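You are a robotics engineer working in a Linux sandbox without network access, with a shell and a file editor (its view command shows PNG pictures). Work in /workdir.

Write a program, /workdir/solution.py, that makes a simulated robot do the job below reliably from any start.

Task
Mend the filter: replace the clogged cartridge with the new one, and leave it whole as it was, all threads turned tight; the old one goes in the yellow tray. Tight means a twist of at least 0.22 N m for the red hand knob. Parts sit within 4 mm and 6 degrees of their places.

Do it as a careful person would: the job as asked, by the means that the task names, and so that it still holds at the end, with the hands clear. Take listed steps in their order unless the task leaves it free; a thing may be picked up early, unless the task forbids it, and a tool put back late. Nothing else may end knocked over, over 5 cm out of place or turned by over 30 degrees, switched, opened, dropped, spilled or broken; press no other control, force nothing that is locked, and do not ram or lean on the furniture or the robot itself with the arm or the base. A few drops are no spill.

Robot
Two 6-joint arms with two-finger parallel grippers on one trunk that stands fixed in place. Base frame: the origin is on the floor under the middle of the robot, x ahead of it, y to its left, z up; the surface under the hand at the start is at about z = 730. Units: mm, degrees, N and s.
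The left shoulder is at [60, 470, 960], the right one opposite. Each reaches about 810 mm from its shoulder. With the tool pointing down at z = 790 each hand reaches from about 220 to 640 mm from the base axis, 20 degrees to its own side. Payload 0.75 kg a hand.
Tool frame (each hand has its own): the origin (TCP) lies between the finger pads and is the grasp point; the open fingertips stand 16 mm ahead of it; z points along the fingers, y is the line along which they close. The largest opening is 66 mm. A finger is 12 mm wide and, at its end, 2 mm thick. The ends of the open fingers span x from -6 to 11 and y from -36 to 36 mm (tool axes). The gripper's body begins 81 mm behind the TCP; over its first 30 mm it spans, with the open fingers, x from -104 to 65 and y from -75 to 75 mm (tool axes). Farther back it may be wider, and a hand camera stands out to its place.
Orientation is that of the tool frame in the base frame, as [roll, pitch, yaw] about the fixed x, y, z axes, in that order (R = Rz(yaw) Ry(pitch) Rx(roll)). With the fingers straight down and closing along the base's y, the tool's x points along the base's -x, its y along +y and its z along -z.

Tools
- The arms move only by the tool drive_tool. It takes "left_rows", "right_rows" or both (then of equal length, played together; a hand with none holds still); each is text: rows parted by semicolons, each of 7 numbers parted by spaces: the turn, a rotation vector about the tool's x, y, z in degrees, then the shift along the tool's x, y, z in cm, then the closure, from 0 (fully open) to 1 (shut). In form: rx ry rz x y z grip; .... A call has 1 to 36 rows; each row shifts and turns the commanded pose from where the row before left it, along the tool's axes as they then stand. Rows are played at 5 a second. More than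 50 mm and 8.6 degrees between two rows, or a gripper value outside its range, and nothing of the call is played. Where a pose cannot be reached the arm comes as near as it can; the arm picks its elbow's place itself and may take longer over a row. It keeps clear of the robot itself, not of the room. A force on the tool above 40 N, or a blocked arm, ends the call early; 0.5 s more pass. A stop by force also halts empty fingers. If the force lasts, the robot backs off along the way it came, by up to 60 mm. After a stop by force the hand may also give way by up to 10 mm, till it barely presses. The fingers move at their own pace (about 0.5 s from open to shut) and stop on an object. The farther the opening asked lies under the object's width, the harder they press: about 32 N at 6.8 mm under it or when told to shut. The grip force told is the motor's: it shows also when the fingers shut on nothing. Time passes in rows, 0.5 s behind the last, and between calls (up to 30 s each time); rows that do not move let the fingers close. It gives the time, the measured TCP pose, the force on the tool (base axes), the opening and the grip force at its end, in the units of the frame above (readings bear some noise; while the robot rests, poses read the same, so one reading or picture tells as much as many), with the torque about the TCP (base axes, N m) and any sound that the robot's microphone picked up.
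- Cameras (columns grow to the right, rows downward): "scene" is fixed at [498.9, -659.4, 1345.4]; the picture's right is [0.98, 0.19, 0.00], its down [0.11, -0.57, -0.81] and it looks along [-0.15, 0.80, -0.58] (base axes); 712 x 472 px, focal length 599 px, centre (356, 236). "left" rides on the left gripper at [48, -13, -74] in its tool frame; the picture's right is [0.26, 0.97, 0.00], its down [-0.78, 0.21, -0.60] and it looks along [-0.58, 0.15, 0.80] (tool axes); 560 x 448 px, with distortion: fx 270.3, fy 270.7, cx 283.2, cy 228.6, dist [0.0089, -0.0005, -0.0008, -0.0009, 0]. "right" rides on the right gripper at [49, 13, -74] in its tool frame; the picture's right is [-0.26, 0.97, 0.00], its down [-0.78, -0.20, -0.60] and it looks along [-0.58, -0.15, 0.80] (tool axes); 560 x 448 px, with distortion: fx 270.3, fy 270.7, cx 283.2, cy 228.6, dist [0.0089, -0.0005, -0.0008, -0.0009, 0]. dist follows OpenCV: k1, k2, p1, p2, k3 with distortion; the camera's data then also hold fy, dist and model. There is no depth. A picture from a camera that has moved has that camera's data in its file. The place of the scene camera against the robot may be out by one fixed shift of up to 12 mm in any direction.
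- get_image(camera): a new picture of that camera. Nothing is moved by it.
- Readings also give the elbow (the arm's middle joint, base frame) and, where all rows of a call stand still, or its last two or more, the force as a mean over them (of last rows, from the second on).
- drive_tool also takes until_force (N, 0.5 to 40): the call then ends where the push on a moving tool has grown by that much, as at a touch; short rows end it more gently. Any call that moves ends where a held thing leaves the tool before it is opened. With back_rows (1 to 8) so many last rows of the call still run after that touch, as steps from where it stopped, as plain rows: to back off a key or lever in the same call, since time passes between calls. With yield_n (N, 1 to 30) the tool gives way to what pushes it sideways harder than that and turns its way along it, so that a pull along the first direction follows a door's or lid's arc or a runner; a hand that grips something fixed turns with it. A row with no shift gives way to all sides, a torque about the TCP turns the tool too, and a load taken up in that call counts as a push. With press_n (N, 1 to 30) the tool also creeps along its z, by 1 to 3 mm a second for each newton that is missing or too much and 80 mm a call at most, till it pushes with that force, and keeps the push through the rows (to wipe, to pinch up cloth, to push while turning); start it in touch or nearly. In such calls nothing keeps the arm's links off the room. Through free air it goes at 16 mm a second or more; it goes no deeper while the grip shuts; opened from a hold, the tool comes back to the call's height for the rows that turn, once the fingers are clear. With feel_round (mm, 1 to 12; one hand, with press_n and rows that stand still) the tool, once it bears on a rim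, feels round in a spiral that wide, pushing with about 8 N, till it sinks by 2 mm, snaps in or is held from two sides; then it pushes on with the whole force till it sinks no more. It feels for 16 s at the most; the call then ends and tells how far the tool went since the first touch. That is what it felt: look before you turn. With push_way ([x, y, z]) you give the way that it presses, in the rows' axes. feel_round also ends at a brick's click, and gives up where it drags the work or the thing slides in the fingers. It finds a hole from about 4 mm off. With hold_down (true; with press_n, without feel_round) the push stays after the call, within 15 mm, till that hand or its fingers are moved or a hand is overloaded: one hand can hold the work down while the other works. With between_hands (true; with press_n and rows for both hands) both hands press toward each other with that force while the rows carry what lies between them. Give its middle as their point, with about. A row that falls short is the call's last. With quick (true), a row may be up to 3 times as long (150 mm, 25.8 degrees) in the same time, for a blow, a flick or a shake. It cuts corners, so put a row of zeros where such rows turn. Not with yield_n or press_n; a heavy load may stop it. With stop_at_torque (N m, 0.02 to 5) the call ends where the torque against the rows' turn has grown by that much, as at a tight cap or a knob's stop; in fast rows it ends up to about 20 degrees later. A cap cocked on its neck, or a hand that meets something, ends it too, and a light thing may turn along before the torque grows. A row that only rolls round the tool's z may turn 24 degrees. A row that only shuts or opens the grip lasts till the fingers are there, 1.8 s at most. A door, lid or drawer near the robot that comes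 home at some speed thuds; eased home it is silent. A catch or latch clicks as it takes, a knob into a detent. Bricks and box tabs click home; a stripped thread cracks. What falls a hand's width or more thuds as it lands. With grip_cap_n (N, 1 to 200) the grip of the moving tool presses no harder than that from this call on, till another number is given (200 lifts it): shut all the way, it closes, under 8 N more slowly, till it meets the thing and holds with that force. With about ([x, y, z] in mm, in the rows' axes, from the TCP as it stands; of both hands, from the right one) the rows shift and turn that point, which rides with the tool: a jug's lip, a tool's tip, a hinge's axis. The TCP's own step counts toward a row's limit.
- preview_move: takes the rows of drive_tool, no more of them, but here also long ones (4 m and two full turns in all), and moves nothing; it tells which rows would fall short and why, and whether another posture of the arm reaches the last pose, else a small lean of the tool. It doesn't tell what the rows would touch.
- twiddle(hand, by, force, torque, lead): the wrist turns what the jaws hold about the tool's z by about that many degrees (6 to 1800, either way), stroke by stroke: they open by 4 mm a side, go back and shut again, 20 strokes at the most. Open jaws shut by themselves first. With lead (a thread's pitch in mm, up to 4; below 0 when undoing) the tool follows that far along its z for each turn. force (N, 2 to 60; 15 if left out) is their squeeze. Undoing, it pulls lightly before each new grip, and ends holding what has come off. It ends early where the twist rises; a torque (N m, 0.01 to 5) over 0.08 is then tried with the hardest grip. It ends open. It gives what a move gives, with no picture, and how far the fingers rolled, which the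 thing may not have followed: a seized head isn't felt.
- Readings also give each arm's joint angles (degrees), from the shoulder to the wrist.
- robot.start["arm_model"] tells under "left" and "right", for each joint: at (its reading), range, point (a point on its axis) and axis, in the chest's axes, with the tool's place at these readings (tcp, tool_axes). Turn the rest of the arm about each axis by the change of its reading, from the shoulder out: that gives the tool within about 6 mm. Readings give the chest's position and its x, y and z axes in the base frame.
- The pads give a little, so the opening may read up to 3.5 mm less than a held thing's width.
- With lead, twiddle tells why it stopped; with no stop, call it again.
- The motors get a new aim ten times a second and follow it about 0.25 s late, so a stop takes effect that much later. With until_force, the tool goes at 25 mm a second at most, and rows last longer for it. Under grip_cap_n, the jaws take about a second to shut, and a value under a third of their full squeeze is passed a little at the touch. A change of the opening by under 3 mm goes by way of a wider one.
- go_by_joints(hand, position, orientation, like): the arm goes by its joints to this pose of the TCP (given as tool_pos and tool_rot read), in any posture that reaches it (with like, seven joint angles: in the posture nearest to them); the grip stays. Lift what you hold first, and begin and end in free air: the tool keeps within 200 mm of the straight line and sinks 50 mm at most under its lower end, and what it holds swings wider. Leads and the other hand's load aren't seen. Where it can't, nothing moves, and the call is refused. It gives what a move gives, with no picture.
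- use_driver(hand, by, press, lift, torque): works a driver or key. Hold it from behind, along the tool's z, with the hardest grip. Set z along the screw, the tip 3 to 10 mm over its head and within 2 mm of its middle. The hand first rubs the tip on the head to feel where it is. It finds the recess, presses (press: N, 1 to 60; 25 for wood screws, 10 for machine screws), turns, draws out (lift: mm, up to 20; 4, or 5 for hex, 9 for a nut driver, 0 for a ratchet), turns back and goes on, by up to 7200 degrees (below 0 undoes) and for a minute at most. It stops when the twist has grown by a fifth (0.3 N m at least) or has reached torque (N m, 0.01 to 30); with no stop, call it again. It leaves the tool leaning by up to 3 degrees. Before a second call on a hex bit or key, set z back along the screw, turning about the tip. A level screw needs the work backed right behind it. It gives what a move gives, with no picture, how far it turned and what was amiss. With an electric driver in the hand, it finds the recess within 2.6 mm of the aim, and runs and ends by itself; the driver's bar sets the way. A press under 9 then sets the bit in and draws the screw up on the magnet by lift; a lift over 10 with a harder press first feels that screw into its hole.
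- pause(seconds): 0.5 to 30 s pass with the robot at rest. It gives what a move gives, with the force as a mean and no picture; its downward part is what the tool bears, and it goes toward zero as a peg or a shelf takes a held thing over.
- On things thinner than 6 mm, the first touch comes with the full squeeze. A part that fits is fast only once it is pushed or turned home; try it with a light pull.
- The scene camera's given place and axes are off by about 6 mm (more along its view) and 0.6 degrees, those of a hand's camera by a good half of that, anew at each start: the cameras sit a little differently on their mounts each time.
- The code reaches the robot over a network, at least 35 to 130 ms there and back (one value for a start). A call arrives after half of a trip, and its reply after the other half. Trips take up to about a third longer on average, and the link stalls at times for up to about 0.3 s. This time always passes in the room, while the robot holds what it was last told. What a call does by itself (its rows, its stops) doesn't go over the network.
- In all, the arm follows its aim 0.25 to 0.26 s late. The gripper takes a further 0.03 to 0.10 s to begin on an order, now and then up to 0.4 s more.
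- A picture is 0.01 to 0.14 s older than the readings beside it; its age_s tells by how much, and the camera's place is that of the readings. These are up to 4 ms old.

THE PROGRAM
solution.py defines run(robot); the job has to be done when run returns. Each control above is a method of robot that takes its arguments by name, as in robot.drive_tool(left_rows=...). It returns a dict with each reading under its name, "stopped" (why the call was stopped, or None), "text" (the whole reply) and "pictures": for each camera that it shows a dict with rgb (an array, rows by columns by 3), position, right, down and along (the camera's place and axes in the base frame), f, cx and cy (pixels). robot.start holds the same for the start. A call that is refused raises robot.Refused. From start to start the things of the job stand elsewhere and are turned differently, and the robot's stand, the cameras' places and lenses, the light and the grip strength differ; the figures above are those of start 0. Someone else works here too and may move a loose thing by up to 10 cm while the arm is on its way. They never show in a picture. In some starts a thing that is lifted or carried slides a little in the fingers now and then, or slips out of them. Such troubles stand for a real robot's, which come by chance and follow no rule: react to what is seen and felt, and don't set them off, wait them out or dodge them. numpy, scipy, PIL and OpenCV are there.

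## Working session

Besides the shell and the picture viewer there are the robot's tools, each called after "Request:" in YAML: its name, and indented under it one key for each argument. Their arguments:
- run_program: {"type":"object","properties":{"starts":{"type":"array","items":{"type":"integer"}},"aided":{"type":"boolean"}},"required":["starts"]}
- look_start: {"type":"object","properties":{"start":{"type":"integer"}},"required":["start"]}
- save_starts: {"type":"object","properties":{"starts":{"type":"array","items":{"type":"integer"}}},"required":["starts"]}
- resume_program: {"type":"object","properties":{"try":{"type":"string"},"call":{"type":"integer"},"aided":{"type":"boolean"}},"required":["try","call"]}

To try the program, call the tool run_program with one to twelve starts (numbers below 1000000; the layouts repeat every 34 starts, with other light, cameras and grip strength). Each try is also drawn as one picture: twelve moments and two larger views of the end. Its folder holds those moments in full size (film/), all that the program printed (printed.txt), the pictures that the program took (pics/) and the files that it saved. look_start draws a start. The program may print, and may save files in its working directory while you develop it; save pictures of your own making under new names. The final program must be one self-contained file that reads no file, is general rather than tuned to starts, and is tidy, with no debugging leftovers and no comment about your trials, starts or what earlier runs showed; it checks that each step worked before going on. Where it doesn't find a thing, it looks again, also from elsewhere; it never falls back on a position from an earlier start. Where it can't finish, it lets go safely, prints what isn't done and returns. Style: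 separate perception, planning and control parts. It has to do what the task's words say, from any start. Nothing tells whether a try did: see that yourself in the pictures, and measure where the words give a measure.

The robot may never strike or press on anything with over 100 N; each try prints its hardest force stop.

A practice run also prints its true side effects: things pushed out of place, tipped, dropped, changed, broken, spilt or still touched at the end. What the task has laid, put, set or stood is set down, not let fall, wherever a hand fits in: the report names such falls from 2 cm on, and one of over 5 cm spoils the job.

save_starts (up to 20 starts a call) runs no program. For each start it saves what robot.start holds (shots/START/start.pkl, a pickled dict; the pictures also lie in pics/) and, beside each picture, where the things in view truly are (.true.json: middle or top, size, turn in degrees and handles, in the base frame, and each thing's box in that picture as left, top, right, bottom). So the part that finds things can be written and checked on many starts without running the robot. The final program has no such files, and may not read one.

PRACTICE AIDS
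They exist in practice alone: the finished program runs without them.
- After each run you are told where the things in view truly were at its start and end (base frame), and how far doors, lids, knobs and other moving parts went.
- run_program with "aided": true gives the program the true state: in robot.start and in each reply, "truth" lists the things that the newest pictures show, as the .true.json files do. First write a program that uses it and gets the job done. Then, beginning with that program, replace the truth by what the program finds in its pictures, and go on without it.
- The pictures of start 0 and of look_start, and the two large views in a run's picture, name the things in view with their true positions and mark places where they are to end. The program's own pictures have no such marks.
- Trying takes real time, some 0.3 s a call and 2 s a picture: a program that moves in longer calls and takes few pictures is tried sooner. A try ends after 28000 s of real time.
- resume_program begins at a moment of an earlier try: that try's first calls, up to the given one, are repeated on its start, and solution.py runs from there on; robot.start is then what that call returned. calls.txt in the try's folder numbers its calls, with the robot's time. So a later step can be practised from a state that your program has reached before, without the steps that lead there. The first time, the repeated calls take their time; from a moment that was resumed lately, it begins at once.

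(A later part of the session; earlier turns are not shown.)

View /tmp/m0.png

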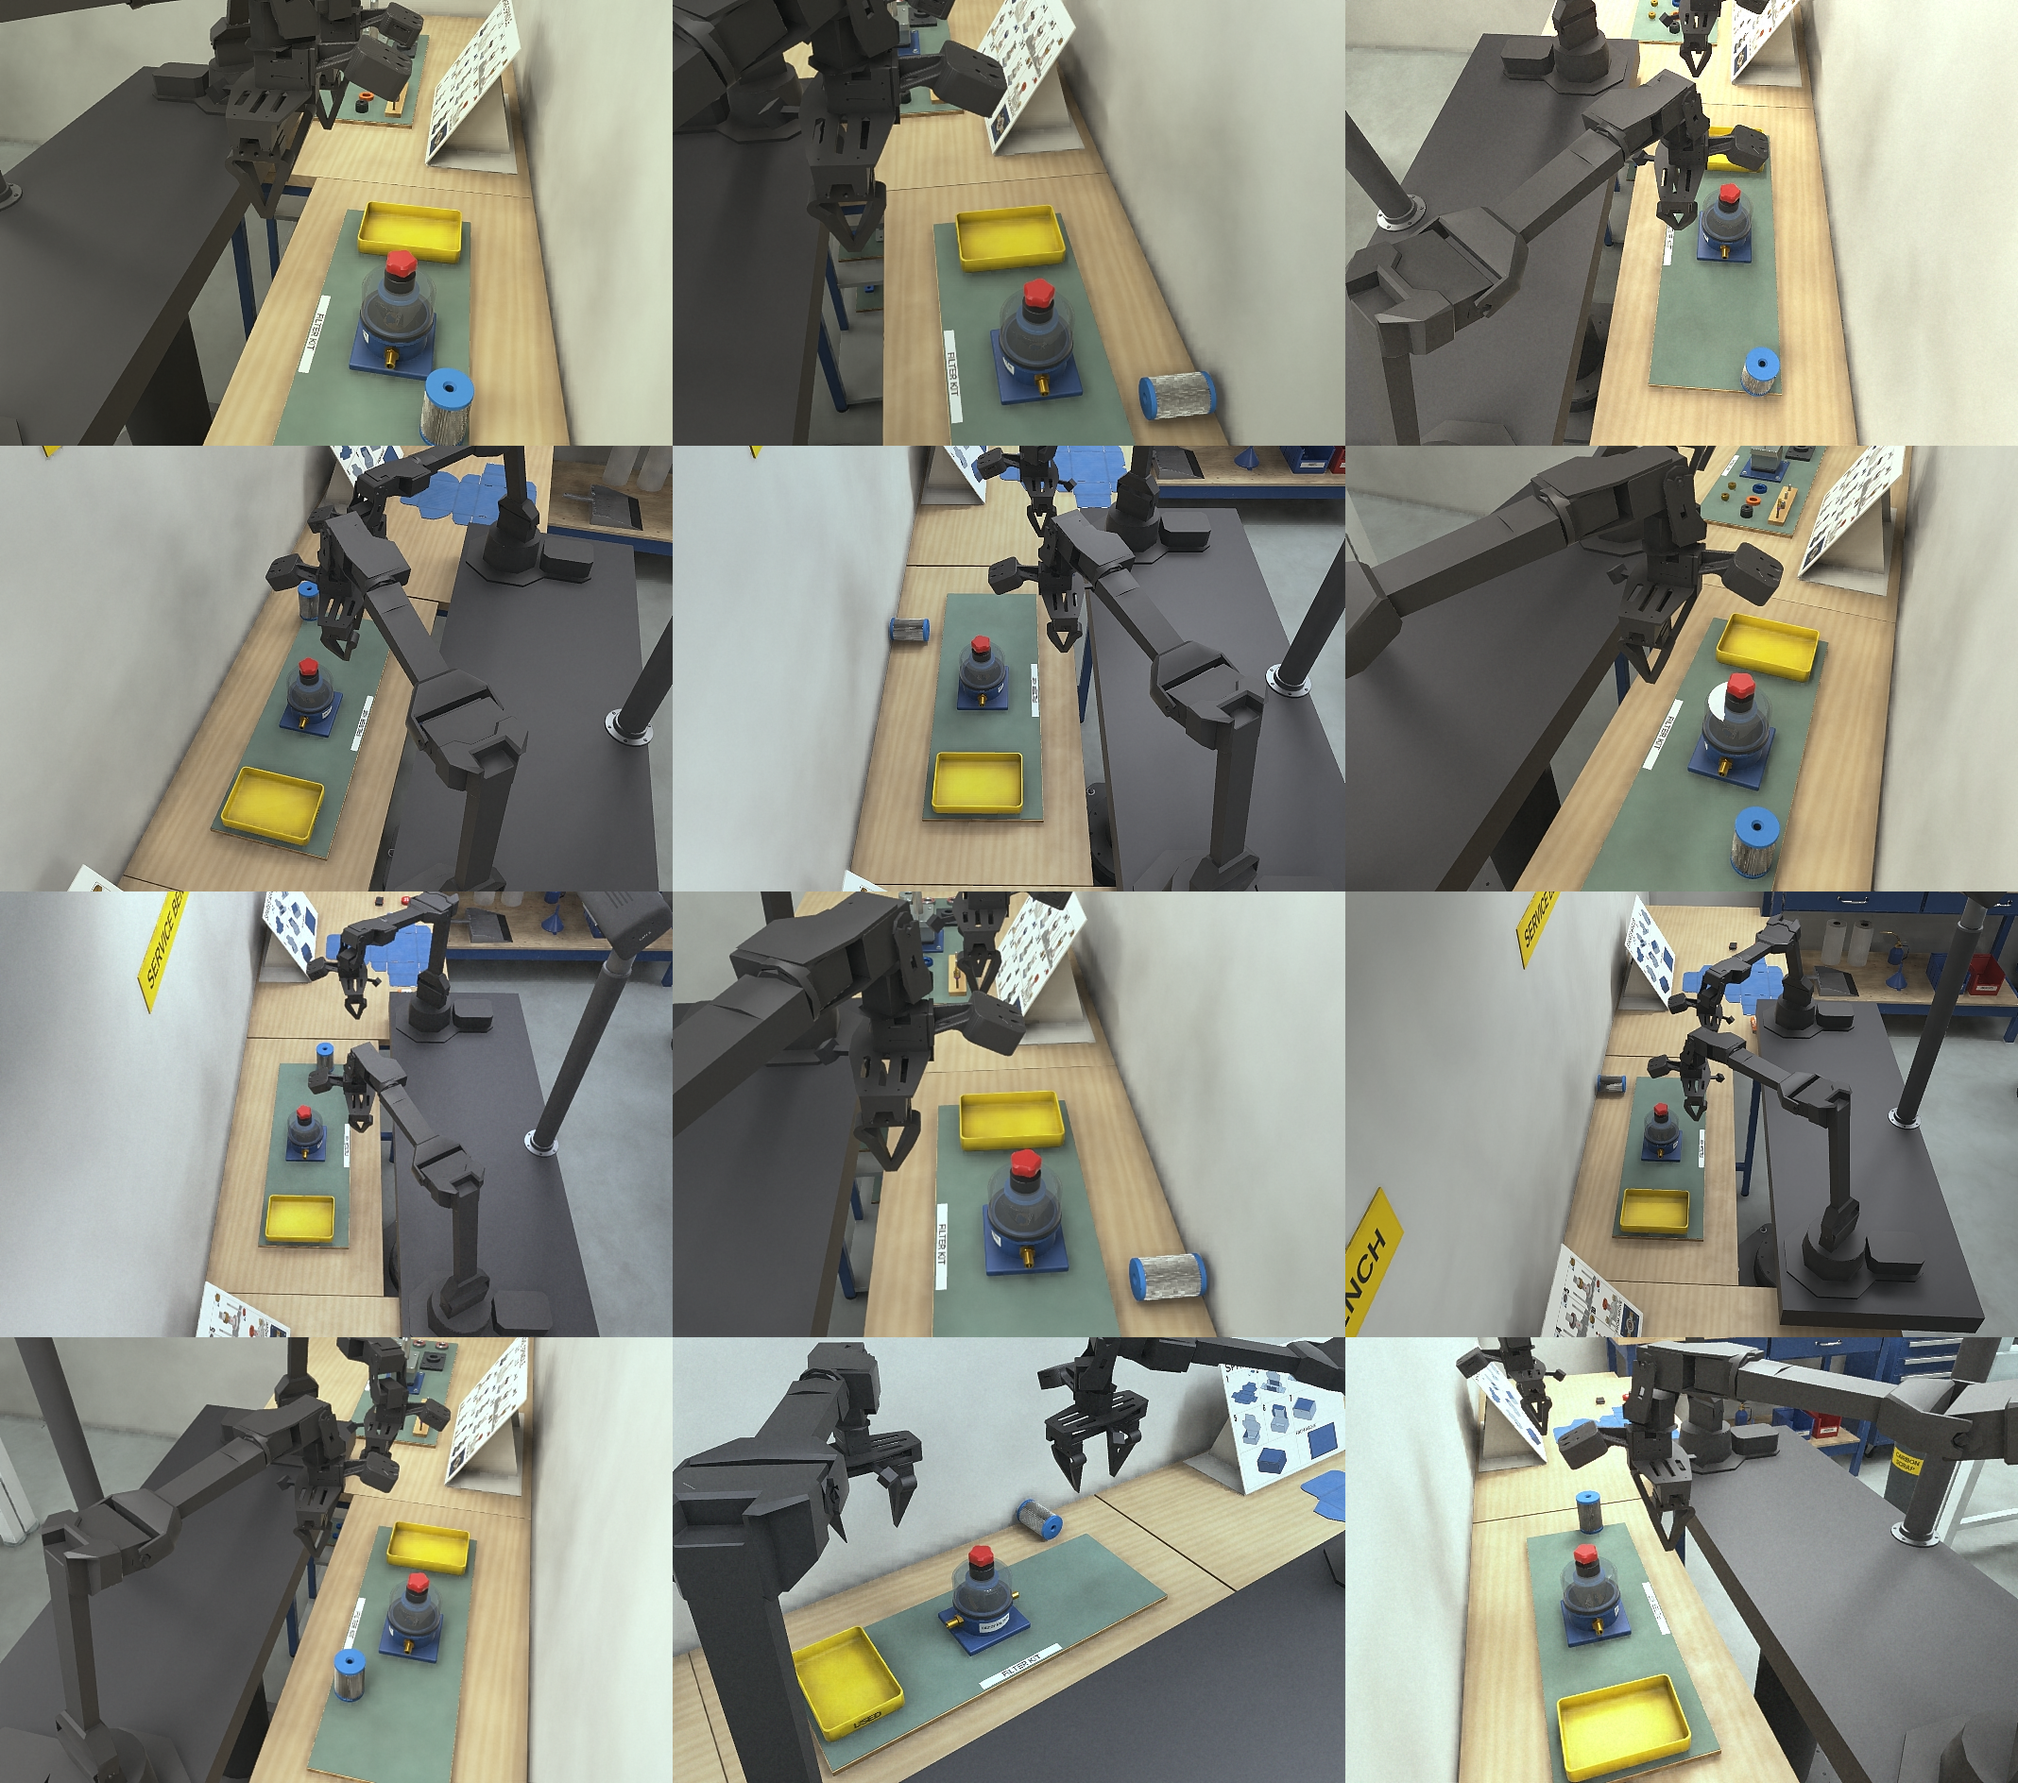

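View /tmp/m1.png

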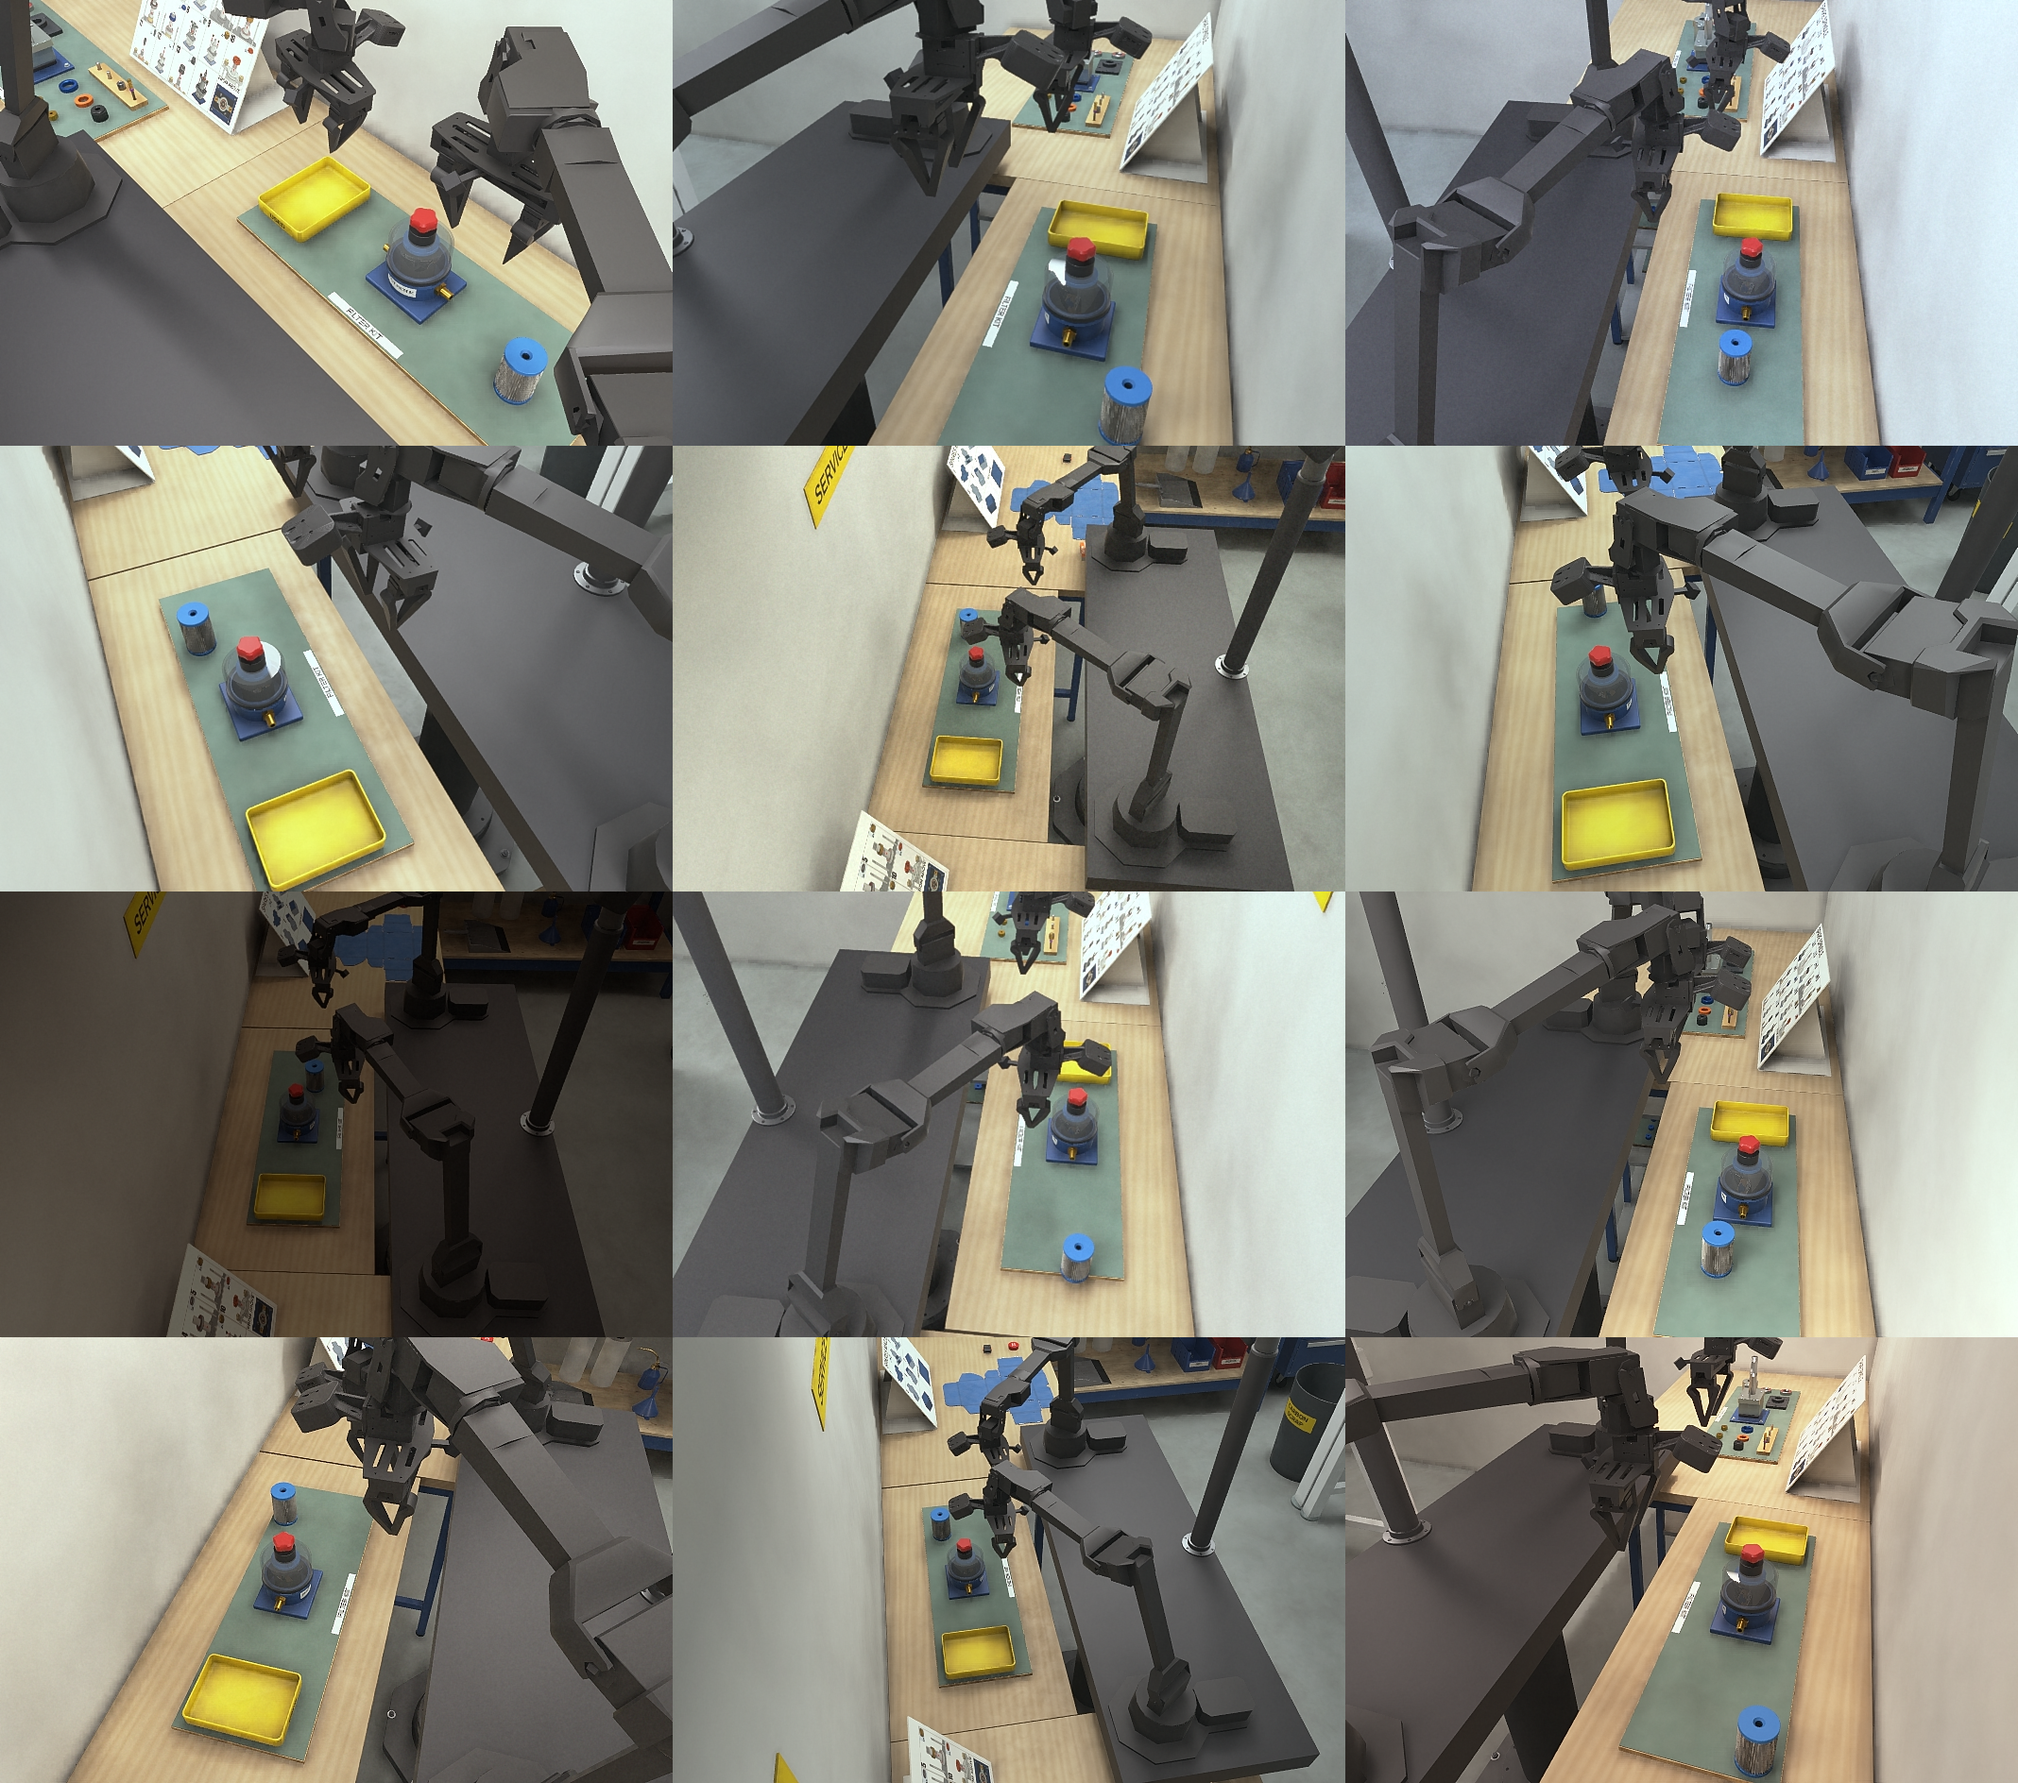

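View /tmp/m2.png

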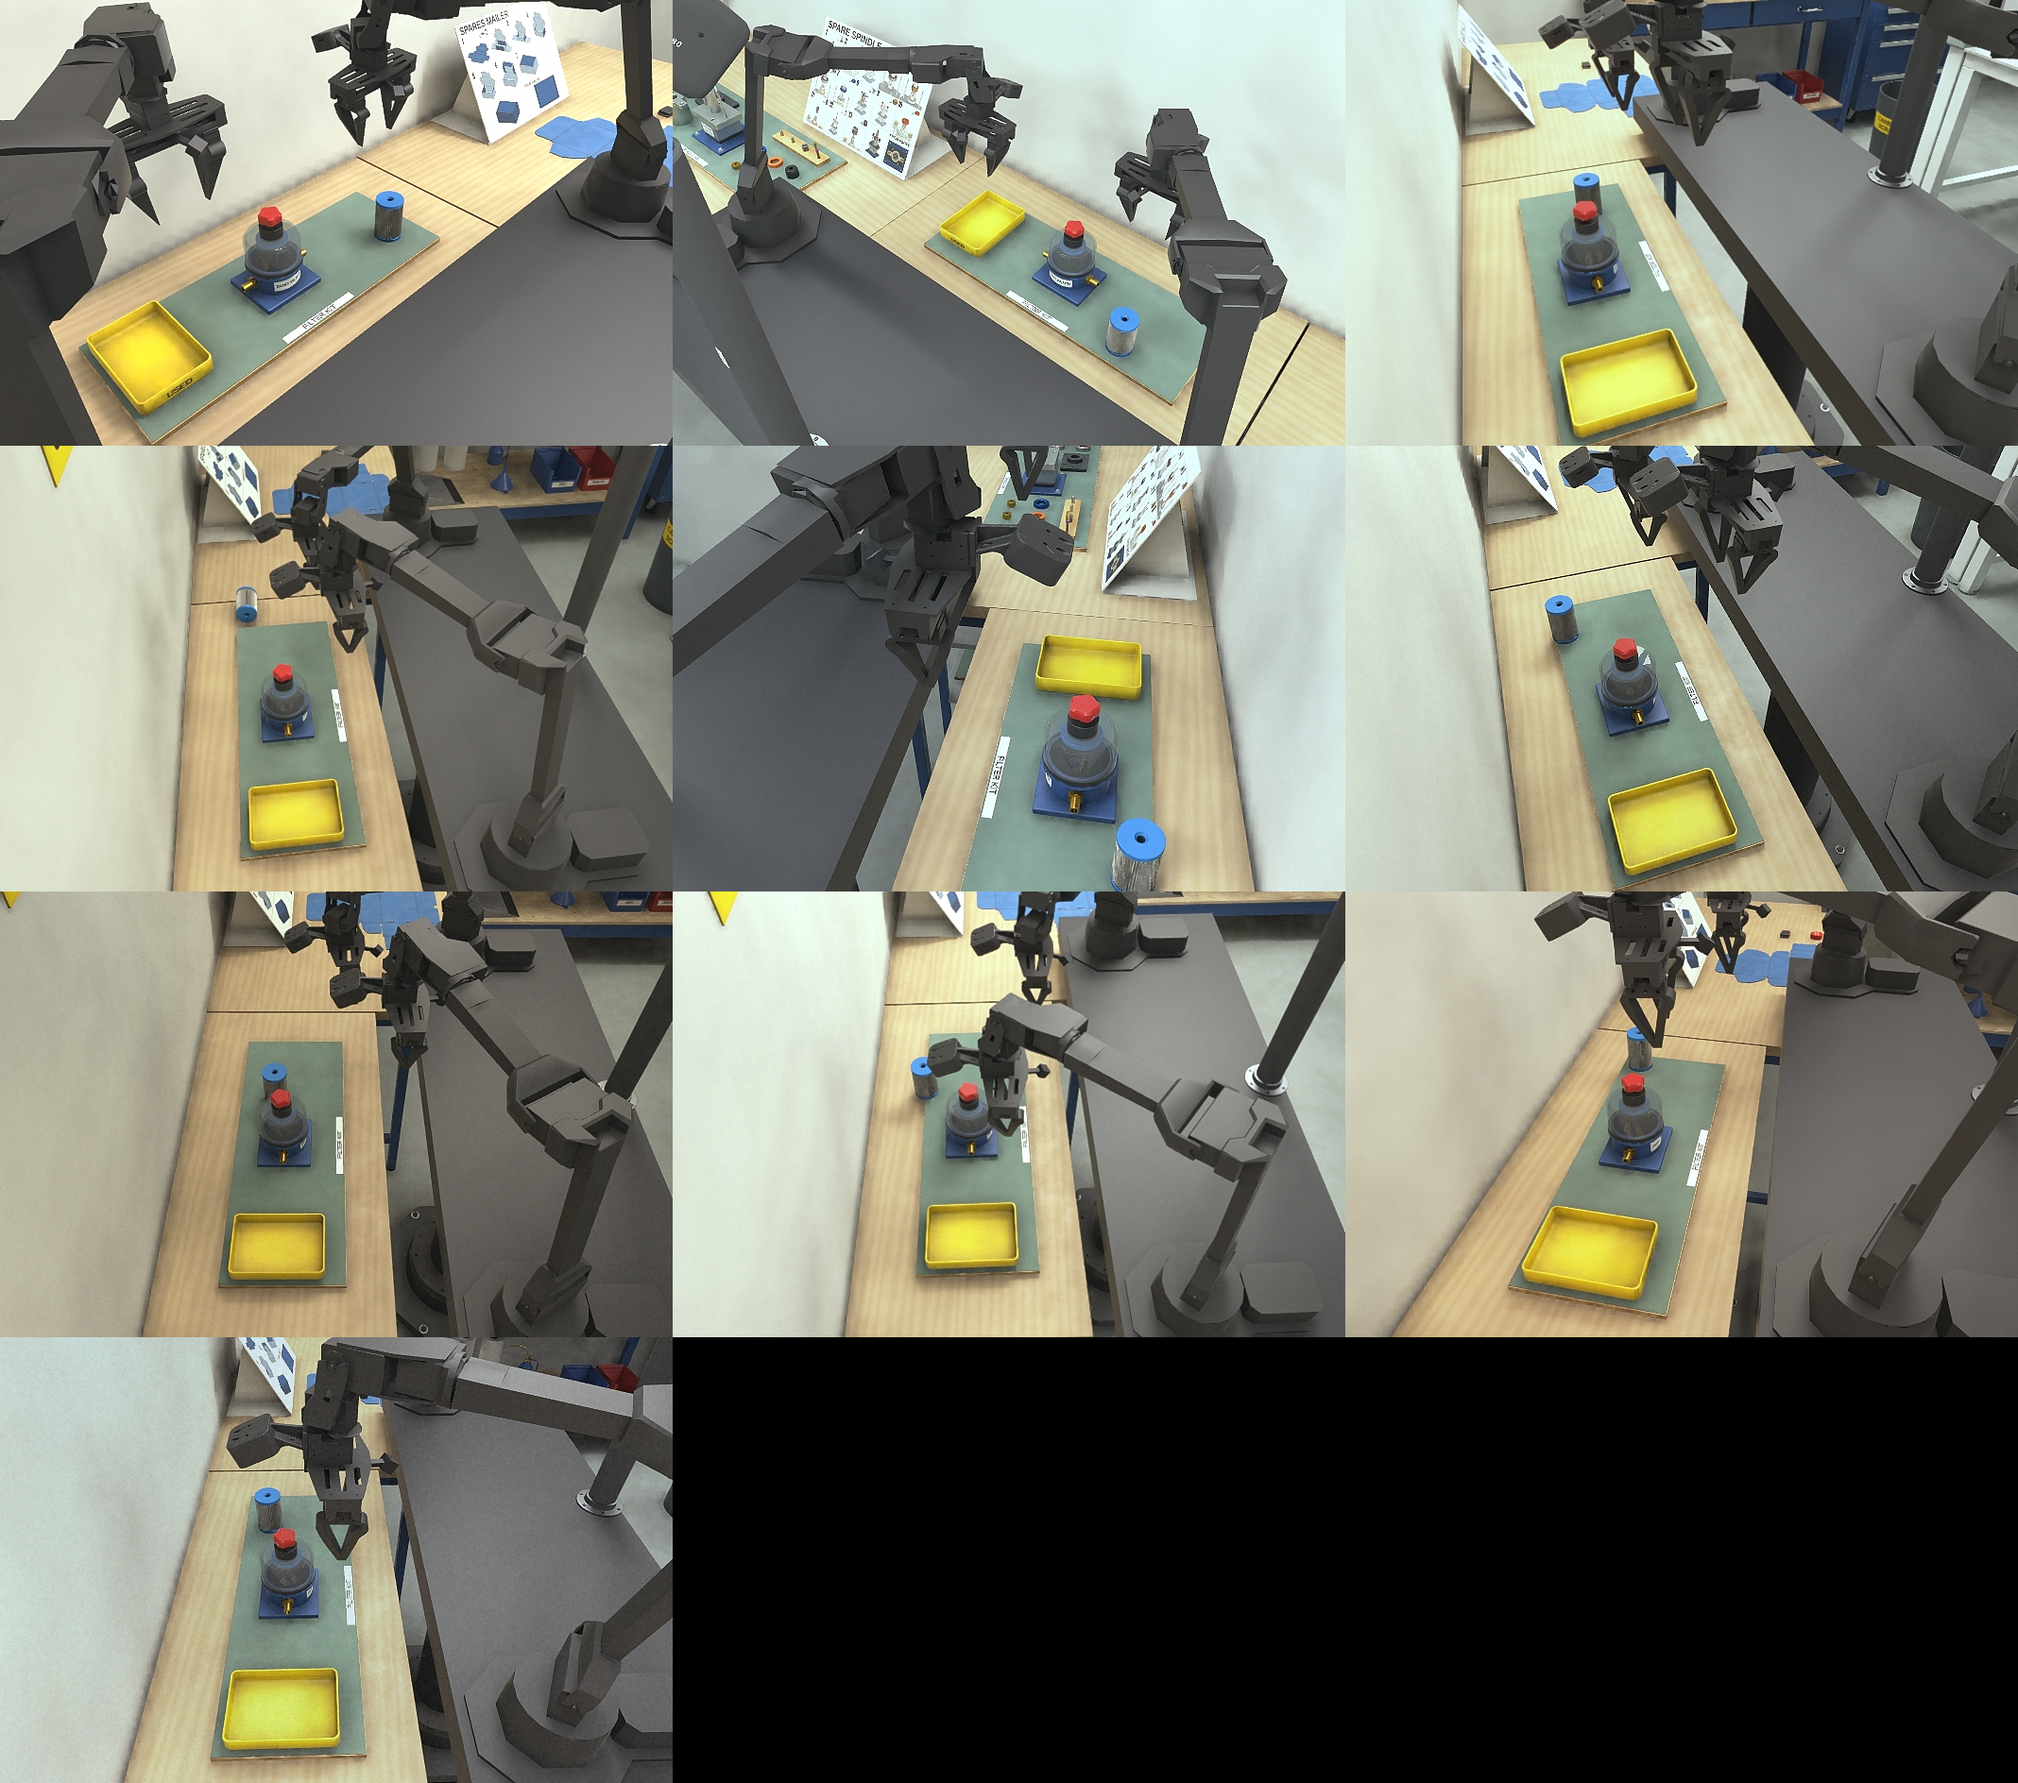

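Request:
save_starts:
  starts: [34,35,38,41,42,44,61,52,69,72,103,1000]

```text
shots/34: start.pkl, pics/000_scene.true.json, pics/000_right.true.json, pics/000_left.true.json
shots/35: start.pkl, pics/000_scene.true.json, pics/000_right.true.json, pics/000_left.true.json
shots/38: start.pkl, pics/000_scene.true.json, pics/000_right.true.json, pics/000_left.true.json
shots/41: start.pkl, pics/000_scene.true.json, pics/000_right.true.json, pics/000_left.true.json
shots/42: start.pkl, pics/000_scene.true.json, pics/000_right.true.json, pics/000_left.true.json
shots/44: start.pkl, pics/000_scene.true.json, pics/000_right.true.json, pics/000_left.true.json
shots/61: start.pkl, pics/000_scene.true.json, pics/000_right.true.json, pics/000_left.true.json
shots/52: start.pkl, pics/000_scene.true.json, pics/000_right.true.json, pics/000_left.true.json
shots/69: start.pkl, pics/000_scene.true.json, pics/000_right.true.json, pics/000_left.true.json
shots/72: start.pkl, pics/000_scene.true.json, pics/000_right.true.json, pics/000_left.true.json
shots/103: start.pkl, pics/000_scene.true.json, pics/000_right.true.json, pics/000_left.true.json
shots/1000: start.pkl, pics/000_scene.true.json, pics/000_right.true.json, pics/000_left.true.json
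```

```bash
cd /workdir; python3 -c "
import json,pickle
for s in [0,34,1,35,69,103,4,38,72,7,41,8,42,10,44,27,61,18,52,1000]:
    T={}
    for c in ['scene','left','right']:
        for t in json.load(open(f'shots/{s}/pics/000_{c}.true.json'))['things']:
            if 'centre' in t: T[t['name']]=t
    d=pickle.load(open(f'shots/{s}/start.pkl','rb'))
    print(s, T['new cartridge'], T['dust filter pot']['centre'], d['pictures']['scene']['position'], d['pictures']['scene']['rgb'].mean().round(), d['pictures']['right']['rgb'].mean().round(),d['pictures']['right']['f'])
"
python3 -c "
from PIL import Image
W=Image.new('RGB',(1500,1400))
W.paste(Image.open('/workdir/shots/13/pics/000_scene.png').crop((360,230,560,470)).resize((750,900),Image.LANCZOS),(0,0))
W.paste(Image.open('/workdir/shots/10/pics/000_scene.png').crop((260,150,440,366)).resize((750,900),Image.LANCZOS),(750,0))
W.paste(Image.open('/workdir/shots/1/pics/000_scene.png').crop((440,350,620,470)).resize((750,500),Image.LANCZOS),(0,900))
W.paste(Image.open('/workdir/shots/7/pics/000_scene.png').crop((440,350,620,470)).resize((750,500),Image.LANCZOS),(750,900))
W.save('/tmp/z.png')
"
```

```text
0 {'name': 'new cartridge', 'centre': [542.0, -230.0, 784.0], 'size': [54.0, 54.0, 85.0], 'yaw': -178.0, 'tilt': 0, 'foot_top_z': [742.0, 827.0], 'box': [292, 182, 330, 240]} [470.0, -100.0, 813.0] [ 498.9 -659.4 1345.4] 128.0 134.0 270.3
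34 {'name': 'new cartridge', 'centre': [542.0, -230.0, 784.0], 'size': [54.0, 54.0, 85.0], 'yaw': -178.0, 'tilt': 0, 'foot_top_z': [742.0, 827.0], 'box': [291, 206, 322, 256]} [470.0, -100.0, 813.0] [ 424.2 -677.1 1328.3] 120.0 104.0 270.3
1 {'name': 'new cartridge', 'centre': [643.0, -184.0, 756.0], 'size': [54.0, 54.0, 85.0], 'yaw': 89.0, 'tilt': 90, 'foot_top_z': [723.0, 789.0], 'box': [321, 236, 351, 282]} [470.0, -100.0, 813.0] [ 353.9 -613.6 1450.6] 117.0 153.0 270.3
35 {'name': 'new cartridge', 'centre': [643.0, -184.0, 756.0], 'size': [54.0, 54.0, 85.0], 'yaw': 89.0, 'tilt': 90, 'foot_top_z': [723.0, 789.0], 'box': [301, 255, 337, 306]} [470.0, -100.0, 813.0] [ 270.4 -972.  1532.7] 152.0 151.0 270.3
69 {'name': 'new cartridge', 'centre': [643.0, -184.0, 756.0], 'size': [54.0, 54.0, 85.0], 'yaw': 89.0, 'tilt': 90, 'foot_top_z': [723.0, 789.0], 'box': [330, 221, 364, 273]} [470.0, -100.0, 813.0] [ 425.6  530.3 1516.9] 154.0 150.0 270.3
103 {'name': 'new cartridge', 'centre': [643.0, -184.0, 756.0], 'size': [54.0, 54.0, 85.0], 'yaw': 89.0, 'tilt': 90, 'foot_top_z': [723.0, 789.0], 'box': [306, 249, 341, 299]} [470.0, -100.0, 813.0] [ 341.2 -930.9 1612.8] 136.0 122.0 270.3
4 {'name': 'new cartridge', 'centre': [601.0, -220.0, 756.0], 'size': [54.0, 54.0, 85.0], 'yaw': 87.0, 'tilt': 90, 'foot_top_z': [718.0, 794.0], 'box': [274, 213, 308, 262]} [420.0, -50.0, 813.0] [ 351.   796.9 1802.5] 135.0 144.0 270.3
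38 {'name': 'new cartridge', 'centre': [601.0, -220.0, 756.0], 'size': [54.0, 54.0, 85.0], 'yaw': 88.0, 'tilt': 90, 'foot_top_z': [718.0, 794.0], 'box': [276, 212, 317, 273]} [420.0, -50.0, 813.0] [ 432.6  669.8 1416.6] 131.0 126.0 270.3
72 {'name': 'new cartridge', 'centre': [601.0, -220.0, 756.0], 'size': [54.0, 54.0, 85.0], 'yaw': 87.0, 'tilt': 90, 'foot_top_z': [718.0, 794.0], 'box': [283, 211, 323, 271]} [420.0, -50.0, 813.0] [ 277.3  684.  1375.6] 127.0 125.0 270.3
7 {'name': 'new cartridge', 'centre': [598.0, -36.0, 756.0], 'size': [54.0, 54.0, 85.0], 'yaw': -89.0, 'tilt': 90, 'foot_top_z': [723.0, 789.0], 'box': [325, 245, 362, 301]} [420.0, 50.0, 813.0] [ 345.3 -503.4 1411.1] 130.0 134.0 270.3
41 {'name': 'new cartridge', 'centre': [598.0, -36.0, 756.0], 'size': [54.0, 54.0, 85.0], 'yaw': -89.0, 'tilt': 90, 'foot_top_z': [723.0, 789.0], 'box': [343, 225, 382, 286]} [420.0, 50.0, 813.0] [ 113.5  823.8 1793.7] 131.0 139.0 270.3
8 {'name': 'new cartridge', 'centre': [647.0, -208.0, 756.0], 'size': [54.0, 54.0, 85.0], 'yaw': 90.0, 'tilt': 90, 'foot_top_z': [718.0, 794.0], 'box': [246, 238, 286, 290]} [470.0, 50.0, 813.0] [ 367.3 1256.7 1998.6] 126.0 125.0 270.3
42 {'name': 'new cartridge', 'centre': [647.0, -208.0, 756.0], 'size': [54.0, 54.0, 85.0], 'yaw': 90.0, 'tilt': 90, 'foot_top_z': [718.0, 794.0], 'box': [239, 234, 280, 286]} [470.0, 50.0, 813.0] [ 451.3  683.4 1518.5] 129.0 114.0 270.3
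10 {'name': 'new cartridge', 'centre': [602.0, -150.0, 756.0], 'size': [54.0, 54.0, 85.0], 'yaw': 96.0, 'tilt': 90, 'foot_top_z': [723.0, 789.0], 'box': [249, 221, 297, 280]} [420.0, 100.0, 813.0] [-175.9  453.1 1430.4] 129.0 142.0 270.3
44 {'name': 'new cartridge', 'centre': [602.0, -150.0, 756.0], 'size': [54.0, 54.0, 85.0], 'yaw': 96.0, 'tilt': 90, 'foot_top_z': [723.0, 789.0], 'box': [276, 221, 321, 278]} [420.0, 100.0, 813.0] [-170.5  704.4 1790. ] 127.0 148.0 270.3
27 {'name': 'new cartridge', 'centre': [497.0, -338.0, 756.0], 'size': [54.0, 54.0, 85.0], 'yaw': -1.0, 'tilt': 90, 'foot_top_z': [723.0, 789.0], 'box': [109, 211, 158, 238]} [420.0, 50.0, 813.0] [ 420.1  904.9 1759.1] 136.0 108.0 270.3
61 {'name': 'new cartridge', 'centre': [497.0, -338.0, 756.0], 'size': [54.0, 54.0, 85.0], 'yaw': -1.0, 'tilt': 90, 'foot_top_z': [723.0, 789.0], 'box': [151, 202, 215, 236]} [420.0, 50.0, 813.0] [ 483.6  887.9 1770.5] 124.0 126.0 270.3
18 {'name': 'new cartridge', 'centre': [384.0, -209.0, 784.0], 'size': [54.0, 54.0, 85.0], 'yaw': -83.0, 'tilt': 0, 'foot_top_z': [742.0, 827.0], 'box': [291, 51, 344, 121]} [420.0, -50.0, 813.0] [ 273.  1054.9 2036.3] 49.0 118.0 270.3
52 {'name': 'new cartridge', 'centre': [384.0, -209.0, 784.0], 'size': [54.0, 54.0, 85.0], 'yaw': -83.0, 'tilt': 0, 'foot_top_z': [742.0, 827.0], 'box': [281, 49, 334, 118]} [420.0, -50.0, 813.0] [ 452.6 -583.1 1412.4] 102.0 122.0 270.3
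1000 {'name': 'new cartridge', 'centre': [406.0, -117.0, 784.0], 'size': [54.0, 54.0, 85.0], 'yaw': -112.0, 'tilt': 0, 'foot_top_z': [742.0, 827.0], 'box': [241, 149, 282, 211]} [420.0, 50.0, 813.0] [ 373.2 -494.6 1433.8] 117.0 128.0 270.3
```

View /tmp/z.png

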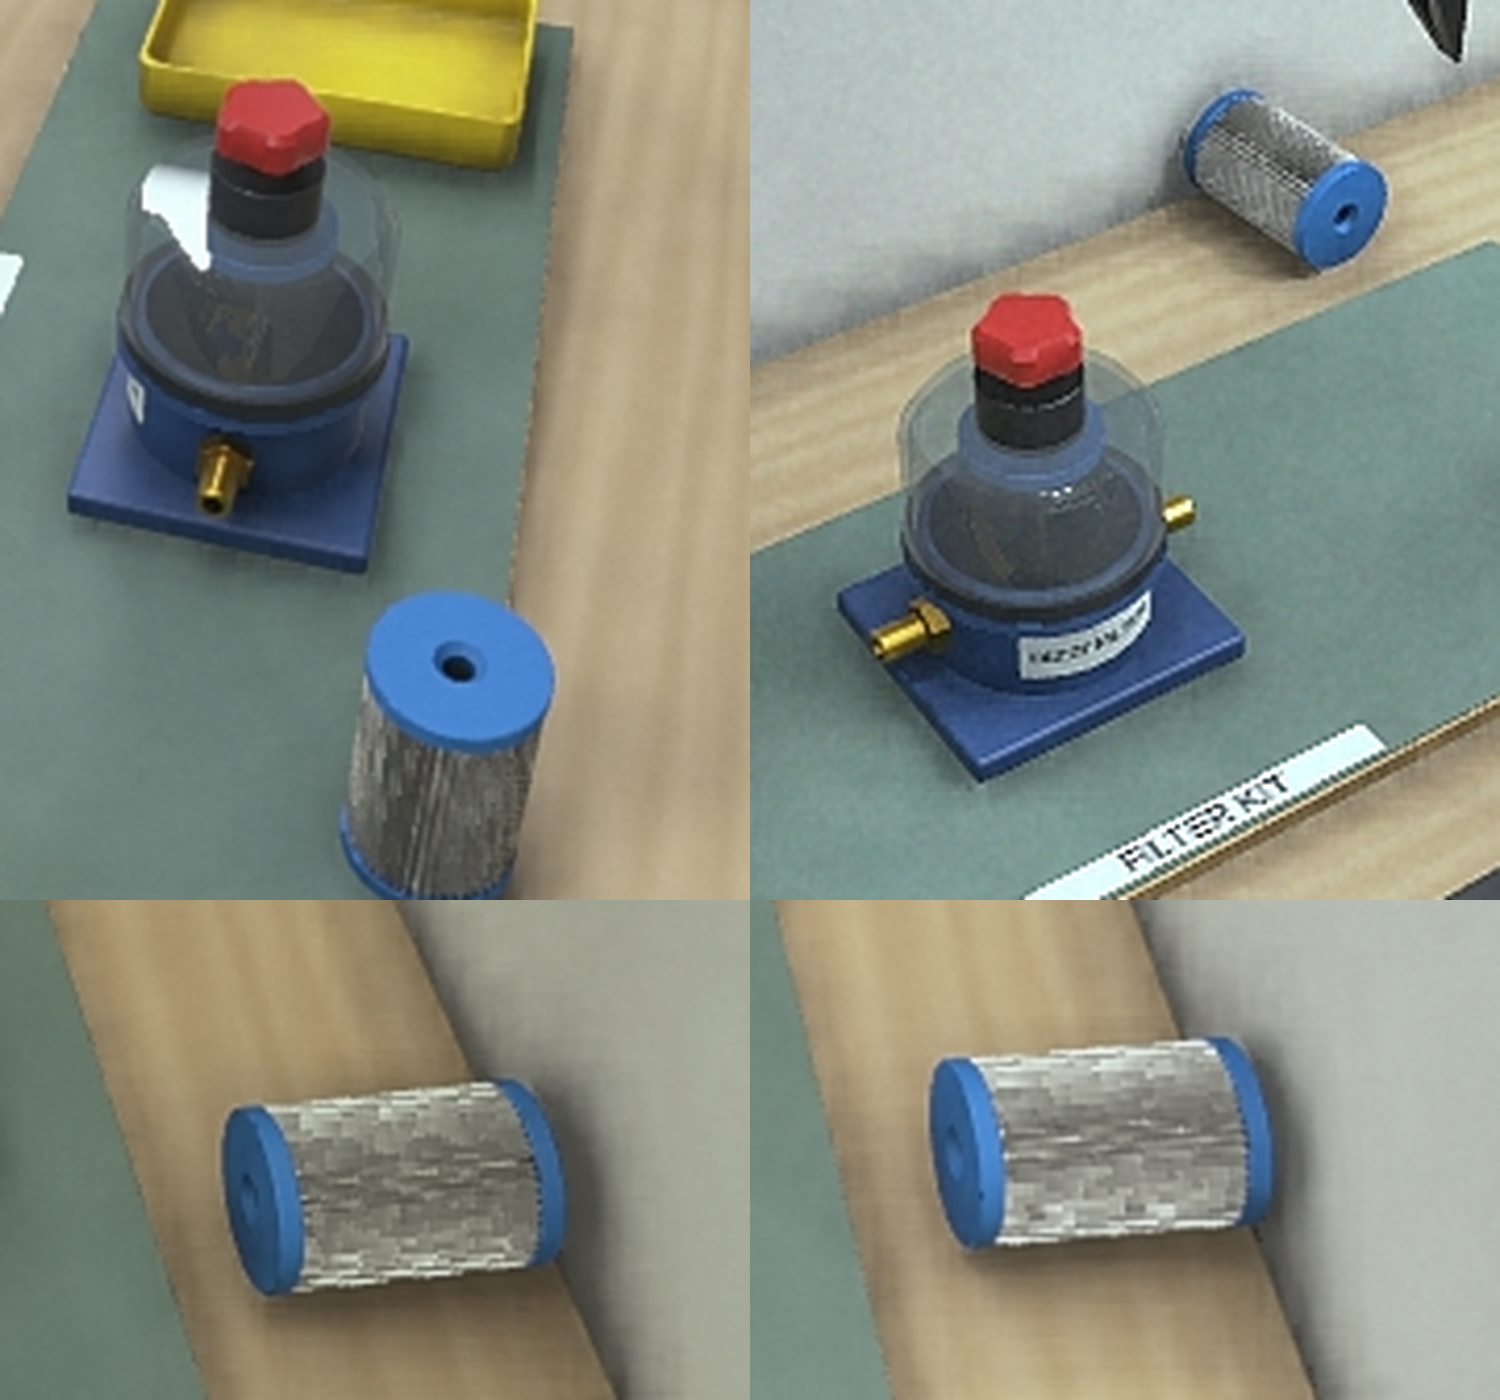

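```bash
mkdir -p /workdir/dev && cd /workdir/dev && cat > xlib.py <<'EOF'
import numpy as np, pickle, time, cv2
from scipy.spatial.transform import Rotation as Rot
np.set_printoptions(precision=2, suppress=True, linewidth=200)
def rpy(r): return Rot.from_euler('xyz', r, degrees=True).as_matrix()
def rv(v): return Rot.from_rotvec(np.asarray(v,float), degrees=True).as_matrix()
def torv(R): return Rot.from_matrix(R).as_rotvec(degrees=True)
DOWN=np.diag([-1.,1,-1])
class X:
    def __init__(s, robot):
        s.r=robot; s.last=dict(robot.start); s.log=[('start',{},robot.start)]
        s.cmd={h:s.pose(h) for h in ('left','right')}
        s.grip={'left':0.,'right':0.}
    def pose(s,h): return np.array(s.last[h+'_tool_pos'],float), rpy(s.last[h+'_tool_rot'])
    def call(s,name,**k):
        o=getattr(s.r,name)(**k)
        s.log.append((name,k,o))
        for a,b in o.items():
            s.last[a]=b
        return o
    def rows(s,h,p,R,g=None,step=30,astep=7,still=0):
        p0,R0=s.cmd[h]
        if g is not None: s.grip[h]=g
        w=torv(R0.T@R); n=int(max(1,np.ceil(np.linalg.norm(p-p0)/step),np.ceil(np.linalg.norm(w)/astep)))
        out=[]
        for i in range(n):
            Ri=R0@rv(w*i/n)
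            out.append(list(w/n)+list(Ri.T@(p-p0)/n/10)+[s.grip[h]])
        out+= [[0]*6+[s.grip[h]]]*still
        return '; '.join(' '.join('%.4f'%v for v in r) for r in out)
    def move(s,h,p,R=None,g=None,step=30,still=0,**k):
        p=np.array(p,float)
        if R is None: R=s.cmd[h][1]
        o=s.call('drive_tool',**{h+'_rows':s.rows(h,p,R,g,step,still=still)},**k)
        s.cmd[h]=(p,R)
        s.rep(h,o)
        return o
    def rep(s,h,o):
        q,Q=s.pose(h); p,R=s.cmd[h]
        print(len(s.log)-1,'t',o.get('t'),h,'cmd',p,'err',q-p,'rot',torv(Q@R.T),'F',o.get(h+'_force'),'T',o.get(h+'_torque'),'w',o.get(h+'_width'),o.get(h+'_grip_force'),o['stopped'] or '', list(o.get('pictures',{})))
    def pic(s,c):
        o=s.call('get_image',camera=c); return o
    def save(s): pickle.dump(s.log,open('log.pkl','wb'))
def truth(o,name):
    for t in o.get('truth',[]):
        if t['name']==name and 'centre' in t: return t
EOF
cat > e1.py <<'EOF'
def run(robot):
    x=X(robot)
    try:
        print(robot.start['truth'])
        P=np.array(truth(robot.start,'dust filter pot')['centre'])
        h='left'
        p,R=x.pose(h)
        o=x.move(h,p,R); print(o['text']); print(o.keys())
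        x.move(h,p,R); x.move(h,p,R)
        x.move(h,p+[0,0,2],R); x.move(h,p+[0,0,4],R); x.move(h,p+[0,0,6],R)
        o=x.pic(h); print(o['text']); print(o.keys())
        x.move('right',[280,-250,1080],DOWN)
        for d in [(-80,0,1000),(-40,0,1000),(0,0,1000),(0,0,940),(-60,0,940),(-60,60,940),(-60,-60,940),(-100,0,900)]:
            x.move(h,[P[0]+d[0],P[1]+d[1],d[2]],DOWN); x.pic(h)
        x.pic('scene')
        x.move(h,[P[0]-40,P[1],960],DOWN)
        for a in (-45,-90,45,90):
            x.move(h,[P[0],P[1],960],rv([0,0,a])@DOWN); x.pic(h)
        x.move(h,[P[0],P[1],960],DOWN)
        for k in range(1,8):
            x.move(h,[P[0]+k,P[1],960],DOWN)
        for k in range(1,8):
            x.move(h,[P[0]+7-k,P[1],960],DOWN)
        for k in range(1,8):
            x.move(h,[P[0],P[1]+k,960],DOWN)
        for k in range(1,8):
            x.move(h,[P[0],P[1]+7-k,960],DOWN)
        o=x.call('preview_move',left_rows='0 0 0 -30 0 0 0'); print(o['text'])
    finally:
        x.save()
EOF
cat xlib.py e1.py > ../solution.py
```

```text
(no output)
```

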